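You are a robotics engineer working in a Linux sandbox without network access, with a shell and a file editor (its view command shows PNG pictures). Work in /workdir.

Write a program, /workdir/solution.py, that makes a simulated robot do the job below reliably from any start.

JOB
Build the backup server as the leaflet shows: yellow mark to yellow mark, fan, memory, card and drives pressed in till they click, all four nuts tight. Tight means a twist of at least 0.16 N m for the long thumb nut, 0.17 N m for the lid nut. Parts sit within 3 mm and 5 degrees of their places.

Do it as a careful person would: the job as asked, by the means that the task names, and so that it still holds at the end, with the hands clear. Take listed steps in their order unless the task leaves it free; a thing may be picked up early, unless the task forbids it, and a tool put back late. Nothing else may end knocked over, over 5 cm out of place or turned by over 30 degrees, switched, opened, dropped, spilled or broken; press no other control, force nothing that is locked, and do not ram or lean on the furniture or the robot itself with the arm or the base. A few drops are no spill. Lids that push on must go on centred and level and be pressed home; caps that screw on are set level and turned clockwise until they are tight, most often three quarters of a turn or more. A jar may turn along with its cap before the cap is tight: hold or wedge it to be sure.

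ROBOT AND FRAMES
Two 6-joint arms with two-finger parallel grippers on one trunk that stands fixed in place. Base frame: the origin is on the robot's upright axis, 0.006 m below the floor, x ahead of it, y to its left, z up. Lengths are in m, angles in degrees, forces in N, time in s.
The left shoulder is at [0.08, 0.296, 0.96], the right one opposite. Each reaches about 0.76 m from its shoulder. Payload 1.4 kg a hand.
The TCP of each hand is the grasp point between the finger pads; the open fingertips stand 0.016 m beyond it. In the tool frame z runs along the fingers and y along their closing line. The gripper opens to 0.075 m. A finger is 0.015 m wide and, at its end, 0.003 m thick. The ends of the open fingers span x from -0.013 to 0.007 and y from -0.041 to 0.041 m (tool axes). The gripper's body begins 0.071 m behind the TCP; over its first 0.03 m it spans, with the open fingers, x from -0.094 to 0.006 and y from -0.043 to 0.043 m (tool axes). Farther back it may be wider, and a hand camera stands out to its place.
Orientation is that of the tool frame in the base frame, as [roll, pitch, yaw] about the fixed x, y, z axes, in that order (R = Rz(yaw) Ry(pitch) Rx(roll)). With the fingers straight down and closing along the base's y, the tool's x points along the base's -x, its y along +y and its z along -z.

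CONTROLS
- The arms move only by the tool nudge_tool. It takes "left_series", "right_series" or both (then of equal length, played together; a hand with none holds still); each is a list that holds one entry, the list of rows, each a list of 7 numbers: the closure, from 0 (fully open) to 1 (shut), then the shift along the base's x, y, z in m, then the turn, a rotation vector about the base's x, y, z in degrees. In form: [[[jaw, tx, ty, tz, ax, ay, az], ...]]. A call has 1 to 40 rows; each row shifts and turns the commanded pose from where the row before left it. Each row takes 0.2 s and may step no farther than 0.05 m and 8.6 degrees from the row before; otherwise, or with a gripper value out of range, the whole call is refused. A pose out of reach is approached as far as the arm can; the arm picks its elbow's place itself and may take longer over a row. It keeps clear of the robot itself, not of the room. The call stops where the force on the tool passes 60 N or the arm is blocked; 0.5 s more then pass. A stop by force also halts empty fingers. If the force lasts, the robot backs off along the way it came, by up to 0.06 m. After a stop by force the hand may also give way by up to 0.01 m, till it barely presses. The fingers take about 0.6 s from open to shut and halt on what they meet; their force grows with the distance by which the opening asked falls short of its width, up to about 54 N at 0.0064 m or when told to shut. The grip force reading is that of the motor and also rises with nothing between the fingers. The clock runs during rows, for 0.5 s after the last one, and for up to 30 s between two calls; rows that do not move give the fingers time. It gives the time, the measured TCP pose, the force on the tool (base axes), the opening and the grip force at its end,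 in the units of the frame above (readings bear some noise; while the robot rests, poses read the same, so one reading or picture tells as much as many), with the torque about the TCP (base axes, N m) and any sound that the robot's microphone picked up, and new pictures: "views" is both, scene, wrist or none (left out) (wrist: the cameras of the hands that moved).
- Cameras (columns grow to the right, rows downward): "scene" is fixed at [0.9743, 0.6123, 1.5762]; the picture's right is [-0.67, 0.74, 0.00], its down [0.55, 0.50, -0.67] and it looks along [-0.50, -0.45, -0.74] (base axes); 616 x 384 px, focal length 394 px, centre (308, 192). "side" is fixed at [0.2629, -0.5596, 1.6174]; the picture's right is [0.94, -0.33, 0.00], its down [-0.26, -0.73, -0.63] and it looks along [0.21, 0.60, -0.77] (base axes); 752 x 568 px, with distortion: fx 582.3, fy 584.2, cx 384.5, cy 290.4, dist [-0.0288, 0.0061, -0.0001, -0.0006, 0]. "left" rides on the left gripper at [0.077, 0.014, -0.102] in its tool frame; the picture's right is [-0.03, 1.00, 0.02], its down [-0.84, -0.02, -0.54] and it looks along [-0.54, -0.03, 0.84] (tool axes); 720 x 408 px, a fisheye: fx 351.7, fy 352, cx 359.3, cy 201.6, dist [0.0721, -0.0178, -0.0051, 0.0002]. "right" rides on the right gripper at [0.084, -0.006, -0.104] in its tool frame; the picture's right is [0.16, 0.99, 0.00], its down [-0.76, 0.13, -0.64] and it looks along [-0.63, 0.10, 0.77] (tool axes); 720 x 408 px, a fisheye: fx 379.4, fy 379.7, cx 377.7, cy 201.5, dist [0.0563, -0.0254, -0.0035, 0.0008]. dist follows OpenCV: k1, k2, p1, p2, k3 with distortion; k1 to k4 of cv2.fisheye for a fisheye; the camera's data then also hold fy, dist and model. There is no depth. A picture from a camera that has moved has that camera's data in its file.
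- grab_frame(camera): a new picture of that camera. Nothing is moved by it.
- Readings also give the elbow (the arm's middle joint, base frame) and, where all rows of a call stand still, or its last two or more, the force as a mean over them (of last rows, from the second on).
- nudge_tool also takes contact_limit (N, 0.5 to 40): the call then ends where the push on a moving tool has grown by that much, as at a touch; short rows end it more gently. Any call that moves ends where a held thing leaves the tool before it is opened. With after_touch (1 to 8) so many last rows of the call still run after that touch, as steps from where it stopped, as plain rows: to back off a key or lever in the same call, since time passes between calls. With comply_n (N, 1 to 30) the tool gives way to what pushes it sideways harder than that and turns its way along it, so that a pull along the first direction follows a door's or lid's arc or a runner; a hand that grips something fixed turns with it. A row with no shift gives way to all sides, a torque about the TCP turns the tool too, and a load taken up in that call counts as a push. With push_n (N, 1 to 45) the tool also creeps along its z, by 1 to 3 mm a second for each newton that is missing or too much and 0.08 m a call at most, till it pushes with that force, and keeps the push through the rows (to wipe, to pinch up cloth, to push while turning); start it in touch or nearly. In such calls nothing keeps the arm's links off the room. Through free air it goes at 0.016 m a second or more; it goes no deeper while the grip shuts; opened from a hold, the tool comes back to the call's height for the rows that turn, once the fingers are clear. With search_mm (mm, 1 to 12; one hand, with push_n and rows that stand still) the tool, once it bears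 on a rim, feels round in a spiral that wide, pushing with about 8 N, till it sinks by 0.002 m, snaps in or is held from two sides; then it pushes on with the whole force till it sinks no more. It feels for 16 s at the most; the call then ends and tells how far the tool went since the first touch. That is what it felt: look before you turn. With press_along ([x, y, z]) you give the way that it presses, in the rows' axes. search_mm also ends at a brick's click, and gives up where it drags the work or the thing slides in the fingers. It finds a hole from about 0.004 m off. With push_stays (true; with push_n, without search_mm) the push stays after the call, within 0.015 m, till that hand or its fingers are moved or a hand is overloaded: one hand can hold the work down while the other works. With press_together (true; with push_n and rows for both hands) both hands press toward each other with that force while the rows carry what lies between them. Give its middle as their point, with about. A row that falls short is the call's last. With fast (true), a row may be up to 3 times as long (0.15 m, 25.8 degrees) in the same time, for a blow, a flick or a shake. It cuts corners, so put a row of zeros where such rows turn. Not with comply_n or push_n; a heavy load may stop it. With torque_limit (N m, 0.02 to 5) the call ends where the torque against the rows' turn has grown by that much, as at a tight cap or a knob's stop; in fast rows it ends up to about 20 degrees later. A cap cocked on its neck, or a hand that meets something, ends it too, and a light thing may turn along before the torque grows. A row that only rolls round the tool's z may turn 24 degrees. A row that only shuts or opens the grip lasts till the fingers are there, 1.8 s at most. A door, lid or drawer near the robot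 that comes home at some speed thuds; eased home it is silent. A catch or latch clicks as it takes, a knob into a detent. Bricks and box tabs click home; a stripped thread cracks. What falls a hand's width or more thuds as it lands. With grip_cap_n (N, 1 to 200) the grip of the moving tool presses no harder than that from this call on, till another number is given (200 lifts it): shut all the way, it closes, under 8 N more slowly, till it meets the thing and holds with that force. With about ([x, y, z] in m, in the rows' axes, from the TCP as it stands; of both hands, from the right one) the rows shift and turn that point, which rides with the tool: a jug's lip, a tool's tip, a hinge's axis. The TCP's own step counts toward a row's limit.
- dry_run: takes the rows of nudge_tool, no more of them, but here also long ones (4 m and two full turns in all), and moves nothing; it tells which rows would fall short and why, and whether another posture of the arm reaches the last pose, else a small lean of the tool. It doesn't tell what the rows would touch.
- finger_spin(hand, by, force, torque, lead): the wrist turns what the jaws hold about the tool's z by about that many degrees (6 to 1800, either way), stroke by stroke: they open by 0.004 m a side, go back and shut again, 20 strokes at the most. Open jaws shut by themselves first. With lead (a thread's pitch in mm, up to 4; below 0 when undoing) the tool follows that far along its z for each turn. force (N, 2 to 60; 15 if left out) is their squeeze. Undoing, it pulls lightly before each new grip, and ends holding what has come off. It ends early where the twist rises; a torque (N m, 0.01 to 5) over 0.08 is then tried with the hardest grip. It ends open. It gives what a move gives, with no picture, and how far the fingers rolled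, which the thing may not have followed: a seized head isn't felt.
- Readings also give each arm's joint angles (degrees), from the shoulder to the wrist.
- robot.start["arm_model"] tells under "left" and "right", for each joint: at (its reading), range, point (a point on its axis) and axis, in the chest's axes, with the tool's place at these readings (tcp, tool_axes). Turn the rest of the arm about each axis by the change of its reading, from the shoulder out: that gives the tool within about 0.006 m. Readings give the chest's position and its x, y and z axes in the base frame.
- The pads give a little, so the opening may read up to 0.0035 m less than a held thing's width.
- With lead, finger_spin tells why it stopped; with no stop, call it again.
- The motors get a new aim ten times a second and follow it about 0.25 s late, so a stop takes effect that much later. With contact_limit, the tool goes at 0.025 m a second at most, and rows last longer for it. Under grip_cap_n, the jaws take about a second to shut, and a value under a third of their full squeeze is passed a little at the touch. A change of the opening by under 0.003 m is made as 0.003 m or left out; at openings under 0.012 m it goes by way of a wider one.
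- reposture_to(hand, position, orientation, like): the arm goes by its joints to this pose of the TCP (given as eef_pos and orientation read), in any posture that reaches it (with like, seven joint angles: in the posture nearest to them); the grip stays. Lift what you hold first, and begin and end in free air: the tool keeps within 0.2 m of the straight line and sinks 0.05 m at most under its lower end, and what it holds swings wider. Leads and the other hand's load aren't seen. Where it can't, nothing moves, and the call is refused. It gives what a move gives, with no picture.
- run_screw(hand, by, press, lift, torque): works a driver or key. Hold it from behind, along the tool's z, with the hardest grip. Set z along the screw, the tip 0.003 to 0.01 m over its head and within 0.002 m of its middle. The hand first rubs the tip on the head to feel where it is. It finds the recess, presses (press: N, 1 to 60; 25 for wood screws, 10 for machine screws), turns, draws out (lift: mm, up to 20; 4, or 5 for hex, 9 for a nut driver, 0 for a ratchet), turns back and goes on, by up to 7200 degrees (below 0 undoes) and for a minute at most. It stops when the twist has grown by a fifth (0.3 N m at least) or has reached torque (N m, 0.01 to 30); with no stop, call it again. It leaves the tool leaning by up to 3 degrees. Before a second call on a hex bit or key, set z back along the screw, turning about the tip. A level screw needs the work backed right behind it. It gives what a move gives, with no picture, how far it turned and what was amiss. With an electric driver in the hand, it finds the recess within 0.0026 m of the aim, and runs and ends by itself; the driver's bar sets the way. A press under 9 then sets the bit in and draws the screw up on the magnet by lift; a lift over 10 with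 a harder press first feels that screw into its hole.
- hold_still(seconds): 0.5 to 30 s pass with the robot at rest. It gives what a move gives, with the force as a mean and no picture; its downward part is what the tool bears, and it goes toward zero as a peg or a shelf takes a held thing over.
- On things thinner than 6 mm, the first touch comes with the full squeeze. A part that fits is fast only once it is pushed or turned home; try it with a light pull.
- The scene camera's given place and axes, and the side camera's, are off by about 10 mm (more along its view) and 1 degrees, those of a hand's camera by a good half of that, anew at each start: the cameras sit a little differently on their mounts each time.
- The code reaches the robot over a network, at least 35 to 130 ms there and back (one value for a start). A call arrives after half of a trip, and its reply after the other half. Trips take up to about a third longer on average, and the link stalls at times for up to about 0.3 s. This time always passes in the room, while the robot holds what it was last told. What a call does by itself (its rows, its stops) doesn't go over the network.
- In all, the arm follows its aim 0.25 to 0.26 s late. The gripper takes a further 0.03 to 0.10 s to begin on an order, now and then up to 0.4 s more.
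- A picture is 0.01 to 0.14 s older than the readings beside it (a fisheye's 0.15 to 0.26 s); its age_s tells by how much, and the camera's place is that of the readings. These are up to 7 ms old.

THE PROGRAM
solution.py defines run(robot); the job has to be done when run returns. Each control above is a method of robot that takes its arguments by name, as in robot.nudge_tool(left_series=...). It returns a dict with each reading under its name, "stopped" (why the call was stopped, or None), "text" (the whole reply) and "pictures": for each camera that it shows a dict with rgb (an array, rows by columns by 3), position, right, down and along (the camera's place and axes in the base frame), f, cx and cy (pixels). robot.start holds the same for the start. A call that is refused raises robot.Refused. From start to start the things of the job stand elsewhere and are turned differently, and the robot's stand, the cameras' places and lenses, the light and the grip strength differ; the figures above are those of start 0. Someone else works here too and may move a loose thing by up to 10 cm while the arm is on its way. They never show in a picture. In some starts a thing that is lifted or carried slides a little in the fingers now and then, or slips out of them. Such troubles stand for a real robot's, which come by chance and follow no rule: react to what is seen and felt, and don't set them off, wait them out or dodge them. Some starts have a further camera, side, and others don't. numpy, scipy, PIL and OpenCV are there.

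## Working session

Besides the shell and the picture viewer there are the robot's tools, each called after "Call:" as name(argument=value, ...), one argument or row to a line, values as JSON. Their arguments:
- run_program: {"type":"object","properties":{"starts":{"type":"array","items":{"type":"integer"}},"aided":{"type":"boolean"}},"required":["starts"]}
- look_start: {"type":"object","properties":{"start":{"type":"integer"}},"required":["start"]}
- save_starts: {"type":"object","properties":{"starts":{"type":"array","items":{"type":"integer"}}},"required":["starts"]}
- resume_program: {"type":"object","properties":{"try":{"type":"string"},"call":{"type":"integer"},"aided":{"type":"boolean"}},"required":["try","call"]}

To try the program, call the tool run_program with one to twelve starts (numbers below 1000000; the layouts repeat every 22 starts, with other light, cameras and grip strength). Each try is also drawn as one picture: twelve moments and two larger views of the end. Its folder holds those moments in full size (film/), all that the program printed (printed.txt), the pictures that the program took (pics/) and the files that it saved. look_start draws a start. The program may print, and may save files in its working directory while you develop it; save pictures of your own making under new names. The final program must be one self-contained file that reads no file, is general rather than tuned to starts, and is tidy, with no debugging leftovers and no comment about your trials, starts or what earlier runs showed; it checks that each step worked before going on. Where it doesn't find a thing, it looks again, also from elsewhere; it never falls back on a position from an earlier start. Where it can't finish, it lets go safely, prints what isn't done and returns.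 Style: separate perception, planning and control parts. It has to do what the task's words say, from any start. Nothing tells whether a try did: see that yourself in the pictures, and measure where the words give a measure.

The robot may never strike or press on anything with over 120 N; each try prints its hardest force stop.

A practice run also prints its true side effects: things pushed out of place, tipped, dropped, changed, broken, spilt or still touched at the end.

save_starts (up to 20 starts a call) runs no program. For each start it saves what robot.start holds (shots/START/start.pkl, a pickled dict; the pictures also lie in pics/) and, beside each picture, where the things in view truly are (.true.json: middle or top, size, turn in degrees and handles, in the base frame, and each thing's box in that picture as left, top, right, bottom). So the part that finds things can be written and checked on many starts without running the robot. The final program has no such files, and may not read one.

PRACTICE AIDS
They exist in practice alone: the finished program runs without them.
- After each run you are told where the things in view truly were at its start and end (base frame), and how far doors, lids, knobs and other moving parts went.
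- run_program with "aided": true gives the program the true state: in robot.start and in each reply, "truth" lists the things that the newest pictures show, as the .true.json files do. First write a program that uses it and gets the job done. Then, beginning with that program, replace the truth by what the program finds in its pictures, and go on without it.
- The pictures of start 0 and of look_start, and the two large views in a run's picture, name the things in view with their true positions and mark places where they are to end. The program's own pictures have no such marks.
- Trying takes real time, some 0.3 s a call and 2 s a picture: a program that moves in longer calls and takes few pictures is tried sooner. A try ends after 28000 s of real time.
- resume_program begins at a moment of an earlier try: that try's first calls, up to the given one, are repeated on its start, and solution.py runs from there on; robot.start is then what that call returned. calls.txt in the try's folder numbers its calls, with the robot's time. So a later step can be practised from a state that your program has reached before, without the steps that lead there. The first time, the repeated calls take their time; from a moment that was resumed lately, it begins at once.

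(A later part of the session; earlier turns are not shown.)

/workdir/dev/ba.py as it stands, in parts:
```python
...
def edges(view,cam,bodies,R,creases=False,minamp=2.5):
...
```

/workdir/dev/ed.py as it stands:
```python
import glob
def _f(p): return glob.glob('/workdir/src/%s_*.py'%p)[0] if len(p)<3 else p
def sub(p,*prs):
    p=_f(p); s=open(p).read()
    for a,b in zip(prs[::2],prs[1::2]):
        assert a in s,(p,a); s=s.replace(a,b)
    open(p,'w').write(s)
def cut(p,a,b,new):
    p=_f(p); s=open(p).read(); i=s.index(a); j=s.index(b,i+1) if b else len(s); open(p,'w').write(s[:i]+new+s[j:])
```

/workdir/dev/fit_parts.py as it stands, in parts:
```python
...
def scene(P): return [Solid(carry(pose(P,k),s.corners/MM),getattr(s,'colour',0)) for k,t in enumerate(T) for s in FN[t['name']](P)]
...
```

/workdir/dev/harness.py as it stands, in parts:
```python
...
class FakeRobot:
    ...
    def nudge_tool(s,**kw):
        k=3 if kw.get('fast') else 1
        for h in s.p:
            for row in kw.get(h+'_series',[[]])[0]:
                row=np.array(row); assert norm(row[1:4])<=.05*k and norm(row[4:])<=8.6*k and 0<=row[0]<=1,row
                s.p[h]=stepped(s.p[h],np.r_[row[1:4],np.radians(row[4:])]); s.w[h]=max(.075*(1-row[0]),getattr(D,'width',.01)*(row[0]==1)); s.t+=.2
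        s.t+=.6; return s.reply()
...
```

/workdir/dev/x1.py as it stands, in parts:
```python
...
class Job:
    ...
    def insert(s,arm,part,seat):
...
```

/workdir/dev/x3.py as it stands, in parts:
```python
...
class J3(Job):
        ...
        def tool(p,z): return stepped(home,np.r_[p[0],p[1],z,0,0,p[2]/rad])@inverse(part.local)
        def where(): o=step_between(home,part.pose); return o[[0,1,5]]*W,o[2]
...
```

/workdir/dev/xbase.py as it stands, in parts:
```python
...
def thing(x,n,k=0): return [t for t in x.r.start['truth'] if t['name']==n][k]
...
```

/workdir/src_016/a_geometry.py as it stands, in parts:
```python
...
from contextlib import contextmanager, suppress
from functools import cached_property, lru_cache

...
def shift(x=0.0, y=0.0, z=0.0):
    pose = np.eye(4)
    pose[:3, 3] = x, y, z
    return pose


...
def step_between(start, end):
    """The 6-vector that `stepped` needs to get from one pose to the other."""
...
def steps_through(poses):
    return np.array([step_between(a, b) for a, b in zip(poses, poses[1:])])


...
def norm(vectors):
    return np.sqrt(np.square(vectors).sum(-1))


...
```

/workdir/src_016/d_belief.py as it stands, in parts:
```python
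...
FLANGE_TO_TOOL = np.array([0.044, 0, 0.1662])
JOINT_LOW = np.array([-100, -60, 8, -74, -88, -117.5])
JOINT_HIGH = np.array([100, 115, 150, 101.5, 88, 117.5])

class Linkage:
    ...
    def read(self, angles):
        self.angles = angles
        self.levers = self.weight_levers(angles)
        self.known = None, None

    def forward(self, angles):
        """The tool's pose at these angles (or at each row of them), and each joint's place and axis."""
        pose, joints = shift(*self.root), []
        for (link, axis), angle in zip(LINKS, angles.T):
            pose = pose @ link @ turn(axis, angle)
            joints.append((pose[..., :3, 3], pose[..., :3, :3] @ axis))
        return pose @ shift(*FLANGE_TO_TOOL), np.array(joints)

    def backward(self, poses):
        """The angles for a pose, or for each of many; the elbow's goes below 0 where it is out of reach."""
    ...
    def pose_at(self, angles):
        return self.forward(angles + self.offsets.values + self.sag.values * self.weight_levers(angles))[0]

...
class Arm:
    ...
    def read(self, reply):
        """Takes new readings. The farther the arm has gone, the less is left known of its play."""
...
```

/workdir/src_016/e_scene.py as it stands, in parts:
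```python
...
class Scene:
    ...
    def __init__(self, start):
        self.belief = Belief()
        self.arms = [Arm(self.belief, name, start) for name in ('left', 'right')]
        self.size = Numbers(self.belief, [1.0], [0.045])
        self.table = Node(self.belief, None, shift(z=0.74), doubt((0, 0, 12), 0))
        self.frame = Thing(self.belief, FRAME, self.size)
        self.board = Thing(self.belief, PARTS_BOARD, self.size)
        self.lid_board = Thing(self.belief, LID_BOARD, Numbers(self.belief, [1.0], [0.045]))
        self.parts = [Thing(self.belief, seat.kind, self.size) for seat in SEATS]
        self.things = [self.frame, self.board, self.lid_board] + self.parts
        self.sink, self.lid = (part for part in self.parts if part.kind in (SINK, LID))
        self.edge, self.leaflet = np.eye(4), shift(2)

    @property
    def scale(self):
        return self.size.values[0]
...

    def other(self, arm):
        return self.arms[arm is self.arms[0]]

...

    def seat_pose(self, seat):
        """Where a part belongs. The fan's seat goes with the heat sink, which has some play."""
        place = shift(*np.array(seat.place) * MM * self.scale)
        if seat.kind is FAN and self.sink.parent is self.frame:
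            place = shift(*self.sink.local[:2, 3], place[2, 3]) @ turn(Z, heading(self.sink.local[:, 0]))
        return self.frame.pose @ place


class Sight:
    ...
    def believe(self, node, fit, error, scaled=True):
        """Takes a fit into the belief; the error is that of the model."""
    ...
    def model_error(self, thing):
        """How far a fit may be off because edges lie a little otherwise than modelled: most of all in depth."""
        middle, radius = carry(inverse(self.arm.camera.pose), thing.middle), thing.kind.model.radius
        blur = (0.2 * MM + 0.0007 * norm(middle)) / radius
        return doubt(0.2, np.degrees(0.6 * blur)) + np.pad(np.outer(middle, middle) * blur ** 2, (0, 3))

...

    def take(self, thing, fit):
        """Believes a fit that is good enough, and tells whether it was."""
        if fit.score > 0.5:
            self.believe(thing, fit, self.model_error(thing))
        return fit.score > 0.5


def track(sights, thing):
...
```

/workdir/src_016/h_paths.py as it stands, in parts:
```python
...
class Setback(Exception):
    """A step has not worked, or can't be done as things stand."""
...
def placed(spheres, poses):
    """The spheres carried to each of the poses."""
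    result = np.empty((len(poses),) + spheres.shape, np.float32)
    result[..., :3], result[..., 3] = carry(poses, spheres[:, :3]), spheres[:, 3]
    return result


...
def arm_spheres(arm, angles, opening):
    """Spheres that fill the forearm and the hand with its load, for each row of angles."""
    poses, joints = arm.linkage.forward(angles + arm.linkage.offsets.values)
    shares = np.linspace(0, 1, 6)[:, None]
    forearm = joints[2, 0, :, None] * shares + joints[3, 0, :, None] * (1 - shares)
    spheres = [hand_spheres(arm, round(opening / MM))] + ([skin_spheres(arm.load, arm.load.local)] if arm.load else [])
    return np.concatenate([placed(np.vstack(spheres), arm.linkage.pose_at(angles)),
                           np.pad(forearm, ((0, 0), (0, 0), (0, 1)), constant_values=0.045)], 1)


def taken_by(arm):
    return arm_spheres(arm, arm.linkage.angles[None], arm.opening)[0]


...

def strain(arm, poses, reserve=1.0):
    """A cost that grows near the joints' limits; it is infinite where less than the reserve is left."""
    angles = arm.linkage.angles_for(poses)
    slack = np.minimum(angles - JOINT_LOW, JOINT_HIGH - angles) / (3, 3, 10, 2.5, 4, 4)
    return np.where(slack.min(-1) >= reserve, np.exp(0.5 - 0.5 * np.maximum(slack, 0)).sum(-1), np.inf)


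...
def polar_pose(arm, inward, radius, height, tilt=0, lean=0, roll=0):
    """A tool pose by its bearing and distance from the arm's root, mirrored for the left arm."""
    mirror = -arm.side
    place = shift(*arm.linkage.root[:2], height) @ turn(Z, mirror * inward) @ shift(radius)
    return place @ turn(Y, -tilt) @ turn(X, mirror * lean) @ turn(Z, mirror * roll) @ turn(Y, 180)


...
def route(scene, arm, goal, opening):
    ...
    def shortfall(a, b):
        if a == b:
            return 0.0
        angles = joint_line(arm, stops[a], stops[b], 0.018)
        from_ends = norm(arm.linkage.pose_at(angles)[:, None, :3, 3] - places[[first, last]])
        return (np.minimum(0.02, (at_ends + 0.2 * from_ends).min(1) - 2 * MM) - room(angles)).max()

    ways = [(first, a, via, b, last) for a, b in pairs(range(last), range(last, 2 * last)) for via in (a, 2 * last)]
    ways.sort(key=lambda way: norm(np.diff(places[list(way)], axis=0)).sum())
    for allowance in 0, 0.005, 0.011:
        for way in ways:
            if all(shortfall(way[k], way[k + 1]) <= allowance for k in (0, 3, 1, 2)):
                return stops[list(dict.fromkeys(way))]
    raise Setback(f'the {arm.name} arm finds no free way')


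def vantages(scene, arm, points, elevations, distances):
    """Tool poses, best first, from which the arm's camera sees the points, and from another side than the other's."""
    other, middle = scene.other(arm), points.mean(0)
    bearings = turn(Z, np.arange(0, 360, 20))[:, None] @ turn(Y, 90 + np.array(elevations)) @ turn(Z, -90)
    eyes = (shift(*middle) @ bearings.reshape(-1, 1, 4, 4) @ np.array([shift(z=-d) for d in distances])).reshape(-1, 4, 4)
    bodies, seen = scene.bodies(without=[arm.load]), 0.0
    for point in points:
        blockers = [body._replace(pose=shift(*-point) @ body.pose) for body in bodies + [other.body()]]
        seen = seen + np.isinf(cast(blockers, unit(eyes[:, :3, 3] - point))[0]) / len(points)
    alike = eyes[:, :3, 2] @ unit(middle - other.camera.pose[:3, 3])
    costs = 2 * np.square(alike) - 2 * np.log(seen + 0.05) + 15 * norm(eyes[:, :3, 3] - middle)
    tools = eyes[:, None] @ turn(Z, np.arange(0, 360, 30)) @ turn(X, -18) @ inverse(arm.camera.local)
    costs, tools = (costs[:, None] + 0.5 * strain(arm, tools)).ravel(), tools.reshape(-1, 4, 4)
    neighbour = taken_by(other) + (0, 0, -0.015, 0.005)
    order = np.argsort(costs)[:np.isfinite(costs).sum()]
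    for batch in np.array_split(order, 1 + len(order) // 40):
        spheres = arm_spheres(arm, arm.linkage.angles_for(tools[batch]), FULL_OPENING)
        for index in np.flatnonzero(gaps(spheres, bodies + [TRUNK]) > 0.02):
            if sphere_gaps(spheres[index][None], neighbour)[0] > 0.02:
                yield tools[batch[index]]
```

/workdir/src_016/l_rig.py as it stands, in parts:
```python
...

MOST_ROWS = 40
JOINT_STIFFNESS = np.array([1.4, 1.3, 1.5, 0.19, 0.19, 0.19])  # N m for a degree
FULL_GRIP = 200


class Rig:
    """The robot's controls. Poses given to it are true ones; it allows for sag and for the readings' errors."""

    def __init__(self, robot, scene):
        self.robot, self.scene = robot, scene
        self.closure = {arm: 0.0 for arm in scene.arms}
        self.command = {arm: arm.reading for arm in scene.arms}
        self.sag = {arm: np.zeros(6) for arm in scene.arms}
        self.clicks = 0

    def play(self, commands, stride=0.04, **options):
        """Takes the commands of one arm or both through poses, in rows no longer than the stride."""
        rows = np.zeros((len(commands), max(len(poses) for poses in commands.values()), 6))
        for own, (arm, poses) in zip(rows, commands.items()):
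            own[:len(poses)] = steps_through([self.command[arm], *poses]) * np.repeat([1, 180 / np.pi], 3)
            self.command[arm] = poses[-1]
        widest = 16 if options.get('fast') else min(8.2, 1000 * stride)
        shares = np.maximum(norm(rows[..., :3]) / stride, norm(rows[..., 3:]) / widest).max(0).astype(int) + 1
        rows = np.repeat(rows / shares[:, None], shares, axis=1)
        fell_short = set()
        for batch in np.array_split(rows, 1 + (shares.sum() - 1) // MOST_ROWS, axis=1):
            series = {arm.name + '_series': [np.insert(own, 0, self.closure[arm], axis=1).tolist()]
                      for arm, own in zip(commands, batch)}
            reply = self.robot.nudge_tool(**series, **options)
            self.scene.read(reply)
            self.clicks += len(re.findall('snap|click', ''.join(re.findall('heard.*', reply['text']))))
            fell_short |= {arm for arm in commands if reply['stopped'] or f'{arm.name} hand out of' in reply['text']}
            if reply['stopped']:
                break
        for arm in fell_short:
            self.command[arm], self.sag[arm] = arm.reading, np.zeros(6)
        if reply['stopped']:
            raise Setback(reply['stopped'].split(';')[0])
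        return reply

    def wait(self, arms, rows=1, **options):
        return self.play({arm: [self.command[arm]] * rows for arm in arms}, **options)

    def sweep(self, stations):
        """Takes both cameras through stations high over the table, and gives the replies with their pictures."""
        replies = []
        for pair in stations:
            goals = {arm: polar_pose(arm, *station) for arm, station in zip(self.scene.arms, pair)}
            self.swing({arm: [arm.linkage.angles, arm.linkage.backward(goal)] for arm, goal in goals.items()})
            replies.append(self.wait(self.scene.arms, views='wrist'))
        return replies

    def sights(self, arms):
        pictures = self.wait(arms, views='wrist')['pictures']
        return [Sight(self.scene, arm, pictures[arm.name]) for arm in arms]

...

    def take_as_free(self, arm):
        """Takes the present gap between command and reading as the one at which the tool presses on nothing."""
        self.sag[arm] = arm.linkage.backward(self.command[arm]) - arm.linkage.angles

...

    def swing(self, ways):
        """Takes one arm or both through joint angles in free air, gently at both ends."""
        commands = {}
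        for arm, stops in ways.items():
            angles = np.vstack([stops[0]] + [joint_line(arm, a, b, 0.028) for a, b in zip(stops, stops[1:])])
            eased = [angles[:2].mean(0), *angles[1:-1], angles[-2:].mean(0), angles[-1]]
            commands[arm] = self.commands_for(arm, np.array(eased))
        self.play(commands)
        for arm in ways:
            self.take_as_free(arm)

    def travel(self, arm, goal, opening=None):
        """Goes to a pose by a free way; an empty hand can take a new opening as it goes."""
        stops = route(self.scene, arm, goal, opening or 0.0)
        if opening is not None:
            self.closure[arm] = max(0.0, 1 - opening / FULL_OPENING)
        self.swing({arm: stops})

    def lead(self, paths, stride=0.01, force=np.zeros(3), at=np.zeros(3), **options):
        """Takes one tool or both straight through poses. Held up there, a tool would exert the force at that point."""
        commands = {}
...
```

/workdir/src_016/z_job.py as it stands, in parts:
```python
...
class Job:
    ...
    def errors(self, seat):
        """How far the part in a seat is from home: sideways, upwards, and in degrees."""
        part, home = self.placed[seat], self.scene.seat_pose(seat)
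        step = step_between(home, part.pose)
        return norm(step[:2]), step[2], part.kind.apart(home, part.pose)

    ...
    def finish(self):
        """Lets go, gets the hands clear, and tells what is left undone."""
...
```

```bash
cd /workdir/dev; cat > tmp.py <<'E'
from ed import *
sub('d','JOINT_LOW = np.array([-100,','JOINT_LOW = np.array([-69,','JOINT_HIGH = np.array([100,','JOINT_HIGH = np.array([69,')
sub('e','''        self.edge, self.leaflet = np.eye(4), shift(2)
''','''        self.edge, self.leaflet = np.eye(4), shift(2)
        self.false_finds = []
        self.random, self.variety = np.random.default_rng(0), 0.0
''','''    def other(self, arm):
''','''    def varied(self, costs):
        """Costs with some chance added, so that what has failed is next tried in another way."""
        return costs + self.variety * self.random.random(np.shape(costs))

    def other(self, arm):
''','''    def seat_pose(self, seat):
''','''    def landmarks_near(self, point):
        things = self.frame, self.board, self.lid_board, self.lid
        return [thing for thing in things if thing.parent is self.table and norm(thing.middle - point) < 0.25]

    def seat_pose(self, seat):
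''','''    def take(self, thing, fit):
        """Believes a fit that is good enough, and tells whether it was."""
        if fit.score > 0.5:
            self.believe(thing, fit, self.model_error(thing))
        return fit.score > 0.5
''','''    def take(self, thing, fit):
        """Believes a fit that is good enough, and tells whether it was. A black thing shows few of its edges."""
        good = fit.score > (0.36 if thing.kind is FAN else 0.5)
        if good:
            self.believe(thing, fit, self.model_error(thing))
        return good
''')
sub('h','''    shares = np.linspace(0, 1, 6)[:, None]
    forearm = joints[2, 0, :, None] * shares + joints[3, 0, :, None] * (1 - shares)
''','''    elbow, wrist, flange = joints[2:5, 0]
    links = np.stack([*np.linspace(elbow, wrist, 6), (wrist + flange) / 2], 1)
''','''    return np.concatenate([placed(np.vstack(spheres), arm.linkage.pose_at(angles)),
                           np.pad(forearm, ((0, 0), (0, 0), (0, 1)), constant_values=0.045)], 1)
''','''    return np.concatenate([placed(np.vstack(spheres), arm.linkage.pose_at(angles)),
                           np.insert(links, 3, [0.045] * 6 + [0.058], axis=2)], 1)
''','''    poses, joints = arm.linkage.forward(angles + arm.linkage.offsets.values)
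''','''    joints = arm.linkage.forward(angles + arm.linkage.offsets.values)[1]
''','''    slack = np.minimum(angles - JOINT_LOW, JOINT_HIGH - angles) / (3, 3, 10, 2.5, 4, 4)
    return np.where(slack.min(-1) >= reserve, np.exp(0.5 - 0.5 * np.maximum(slack, 0)).sum(-1), np.inf)
''','''    slack = np.minimum(angles - JOINT_LOW, JOINT_HIGH - angles) / (2, 3, 3, 2, 3, 3)
    stretch = 1 - np.cos(np.radians(np.maximum(angles[..., 2], 0) / 2)) / np.cos(np.radians(JOINT_LOW[2] / 2))
    slack[..., 2] = np.minimum(slack[..., 2], stretch * (UPPER_ARM + FOREARM) / (5 * MM))
    return np.where(slack.min(-1) >= reserve, 4 * np.exp(-0.55 * np.maximum(slack, 0)).sum(-1), np.inf)
''','def strain(arm, poses, reserve=1.0):','def strain(arm, poses, reserve=0.5):',
'''    ways.sort(key=lambda way: norm(np.diff(places[list(way)], axis=0)).sum())
''','''    ways.sort(key=lambda way: scene.varied(10 * norm(np.diff(places[list(way)], axis=0)).sum()))
''','''(costs[:, None] + 0.5 * strain(arm, tools)).ravel()''','''(scene.varied(costs)[:, None] + 0.3 * strain(arm, tools, 1)).ravel()''',
'taken_by(other) + (0, 0, -0.015, 0.005)','taken_by(other) + (0, 0, -0.02, 0.02)')
cut('l','MOST_ROWS = 40','    def wait(','''MOST_ROWS = 40
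JOINT_STIFFNESS = np.array([1.4, 1.3, 1.5, 0.19, 0.19, 0.19])  # N m for a degree
MOST_SAG = np.array([1.3, 1.8, 2.8, 1.8, 1.5, 1.5])
TO_ROW = np.repeat([1, 180 / np.pi], 3)
FULL_GRIP = 200


class Rig:
    """The robot's controls. Poses given to it are true ones; it allows for sag and for the readings' errors."""

    def __init__(self, robot, scene):
        self.robot, self.scene = robot, scene
        self.closure = {arm: 0.0 for arm in scene.arms}
        self.command = {arm: arm.reading for arm in scene.arms}
        self.sag = {arm: np.zeros(6) for arm in scene.arms}
        self.clicks, self.fell_short = 0, False

    def nudge(self, steps, **options):
        """One call with each arm's steps. The robot leaves out what follows a row that it cannot finish."""
        series = {arm.name + '_series': [np.insert(own * TO_ROW, 0, self.closure[arm], axis=1).tolist()]
                  for arm, own in steps.items()}
        reply = self.robot.nudge_tool(**series, **options)
        self.scene.read(reply)
        self.clicks += len(re.findall('snap|click', ''.join(re.findall('heard.*', reply['text']))))
        shortfall = re.search(r'(\\w+) hand out of reach.*?row (\\d+).*?short by ([\\d.]+) m', reply['text'])
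        self.fell_short = bool(shortfall)
        for arm, own in steps.items():
            if shortfall:
                own = own[:int(shortfall[2])].copy()
                own[-1] *= 1 - (shortfall[1] == arm.name) * min(1, float(shortfall[3]) / (norm(own[-1, :3]) + 1e-6))
            self.command[arm] = reduce(stepped, own, self.command[arm])
            if reply['stopped']:
                self.command[arm], self.sag[arm] = arm.reading, np.zeros(6)
        if reply['stopped']:
            raise Setback(reply['stopped'].split(';')[0])
        return reply

    def play(self, commands, stride=0.04, **options):
        """Takes the commands of one arm or both through poses, in rows no longer than the stride."""
        steps = np.zeros((len(commands), max(len(poses) for poses in commands.values()), 6))
        for own, (arm, poses) in zip(steps, commands.items()):
            own[:len(poses)] = steps_through([self.command[arm], *poses])
        widest = np.radians(16 if options.get('fast') else min(8.2, 1000 * stride))
        shares = np.maximum(norm(steps[..., :3]) / stride, norm(steps[..., 3:]) / widest).max(0).astype(int) + 1
        steps = np.repeat(steps / shares[:, None], shares, axis=1)
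        for batch in np.array_split(steps, 1 + (shares.sum() - 1) // MOST_ROWS, axis=1):
            reply = self.nudge(dict(zip(commands, batch)), **options)
            if self.fell_short:
                break
        return reply

''')
cut('l','    def sweep(','    def sights(','''    def sweep(self, arms, stations):
        """Takes cameras through stations high over the table, and gives the replies with their pictures."""
        replies = []
        for pair in stations:
            goals = {arm: polar_pose(arm, *station) for arm, station in zip(self.scene.arms, pair) if arm in arms}
            self.swing({arm: [arm.linkage.angles, arm.linkage.backward(goal)] for arm, goal in goals.items()})
            replies.append(self.wait(arms, views='wrist'))
        return replies

''')
cut('l','    def take_as_free(','    def swing(','''    def learn_sag(self, arm):
        """Takes the gap between command and reading, if sag can explain it, as the one at which the tool presses on nothing."""
        gap = arm.linkage.backward(self.command[arm]) - arm.linkage.angles
        self.sag[arm] = gap / max(1, *abs(gap) / MOST_SAG)

    def commands_for(self, arm, angles):
        """The commands for these angles. An elbow that would be too straight is bent so that the hand stays on its line."""
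        angles = angles + self.sag[arm]
        angles = angles + np.maximum(JOINT_LOW[2] - angles[..., 2:3], 0) * (0, -0.49, 1, -0.51, 0, 0)
        return arm.linkage.forward(np.clip(angles, JOINT_LOW, JOINT_HIGH))[0]

''')
sub('l','''            self.take_as_free(arm)

    def travel''','''            self.learn_sag(arm)
            self.command[arm] = arm.linkage.forward(arm.linkage.angles + self.sag[arm])[0]

    def travel''','self.take_as_free(arm)','self.learn_sag(arm)','''        self.swing({arm: stops})
''','''        self.swing({arm: stops})
        if self.fell_short and norm(step_between(arm.tool.pose, goal)[:3]) > 0.02:
            raise Setback(f'the {arm.name} arm is hindered by the robot itself')
''')
sub('a','from functools import cached_property, lru_cache','from functools import cached_property, lru_cache, reduce')
E
python tmp.py; grep -n "def lead" -A10 ../src/l_rig.py | head -3; grep -h "joint . at its end\|can't take" ../runs/01[56]*/say.txt | cut -c1-200
```

```text
120:    def lead(self, paths, stride=0.01, force=np.zeros(3), at=np.zeros(3), **options):
121-        """Takes one tool or both straight through poses. Held up there, a tool would exert the force at that point."""
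122-        commands = {}
   #575 nudge_tool None | right hand out of reach, approached as far as the arm can: row 11 (row 11: the arm can't take that pose from this posture; short by 0.009 m and 0.0 degrees)
   #263 nudge_tool None | right hand out of reach, approached as far as the arm can: row 1 (row 1: the arm can't take that pose from this posture; short by 0.0 m and 3.0 degrees)
   #819 nudge_tool None | right hand out of reach, approached as far as the arm can: row 19 (row 19: joint 4 at its end (1 is at the shoulder); short by 0.007 m and 4.0 degrees)
   #566 nudge_tool None | right hand out of reach, approached as far as the arm can: row 3 (row 3: the arm can't take that pose from this posture; short by 0.006 m and 1.0 degrees)
   #567 nudge_tool None | right hand out of reach, approached as far as the arm can: row 4 (row 4: the arm can't take that pose from this posture; short by 0.007 m and 1.0 degrees)
   #572 nudge_tool None | right hand out of reach, approached as far as the arm can: row 3 (row 3: the arm can't take that pose from this posture; short by 0.009 m and 2.0 degrees)
   #182 nudge_tool None | right hand out of reach, approached as far as the arm can: row 20 (row 20: joint 6 at its end (1 is at the shoulder); short by 0.011 m and 1.0 degrees)
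```

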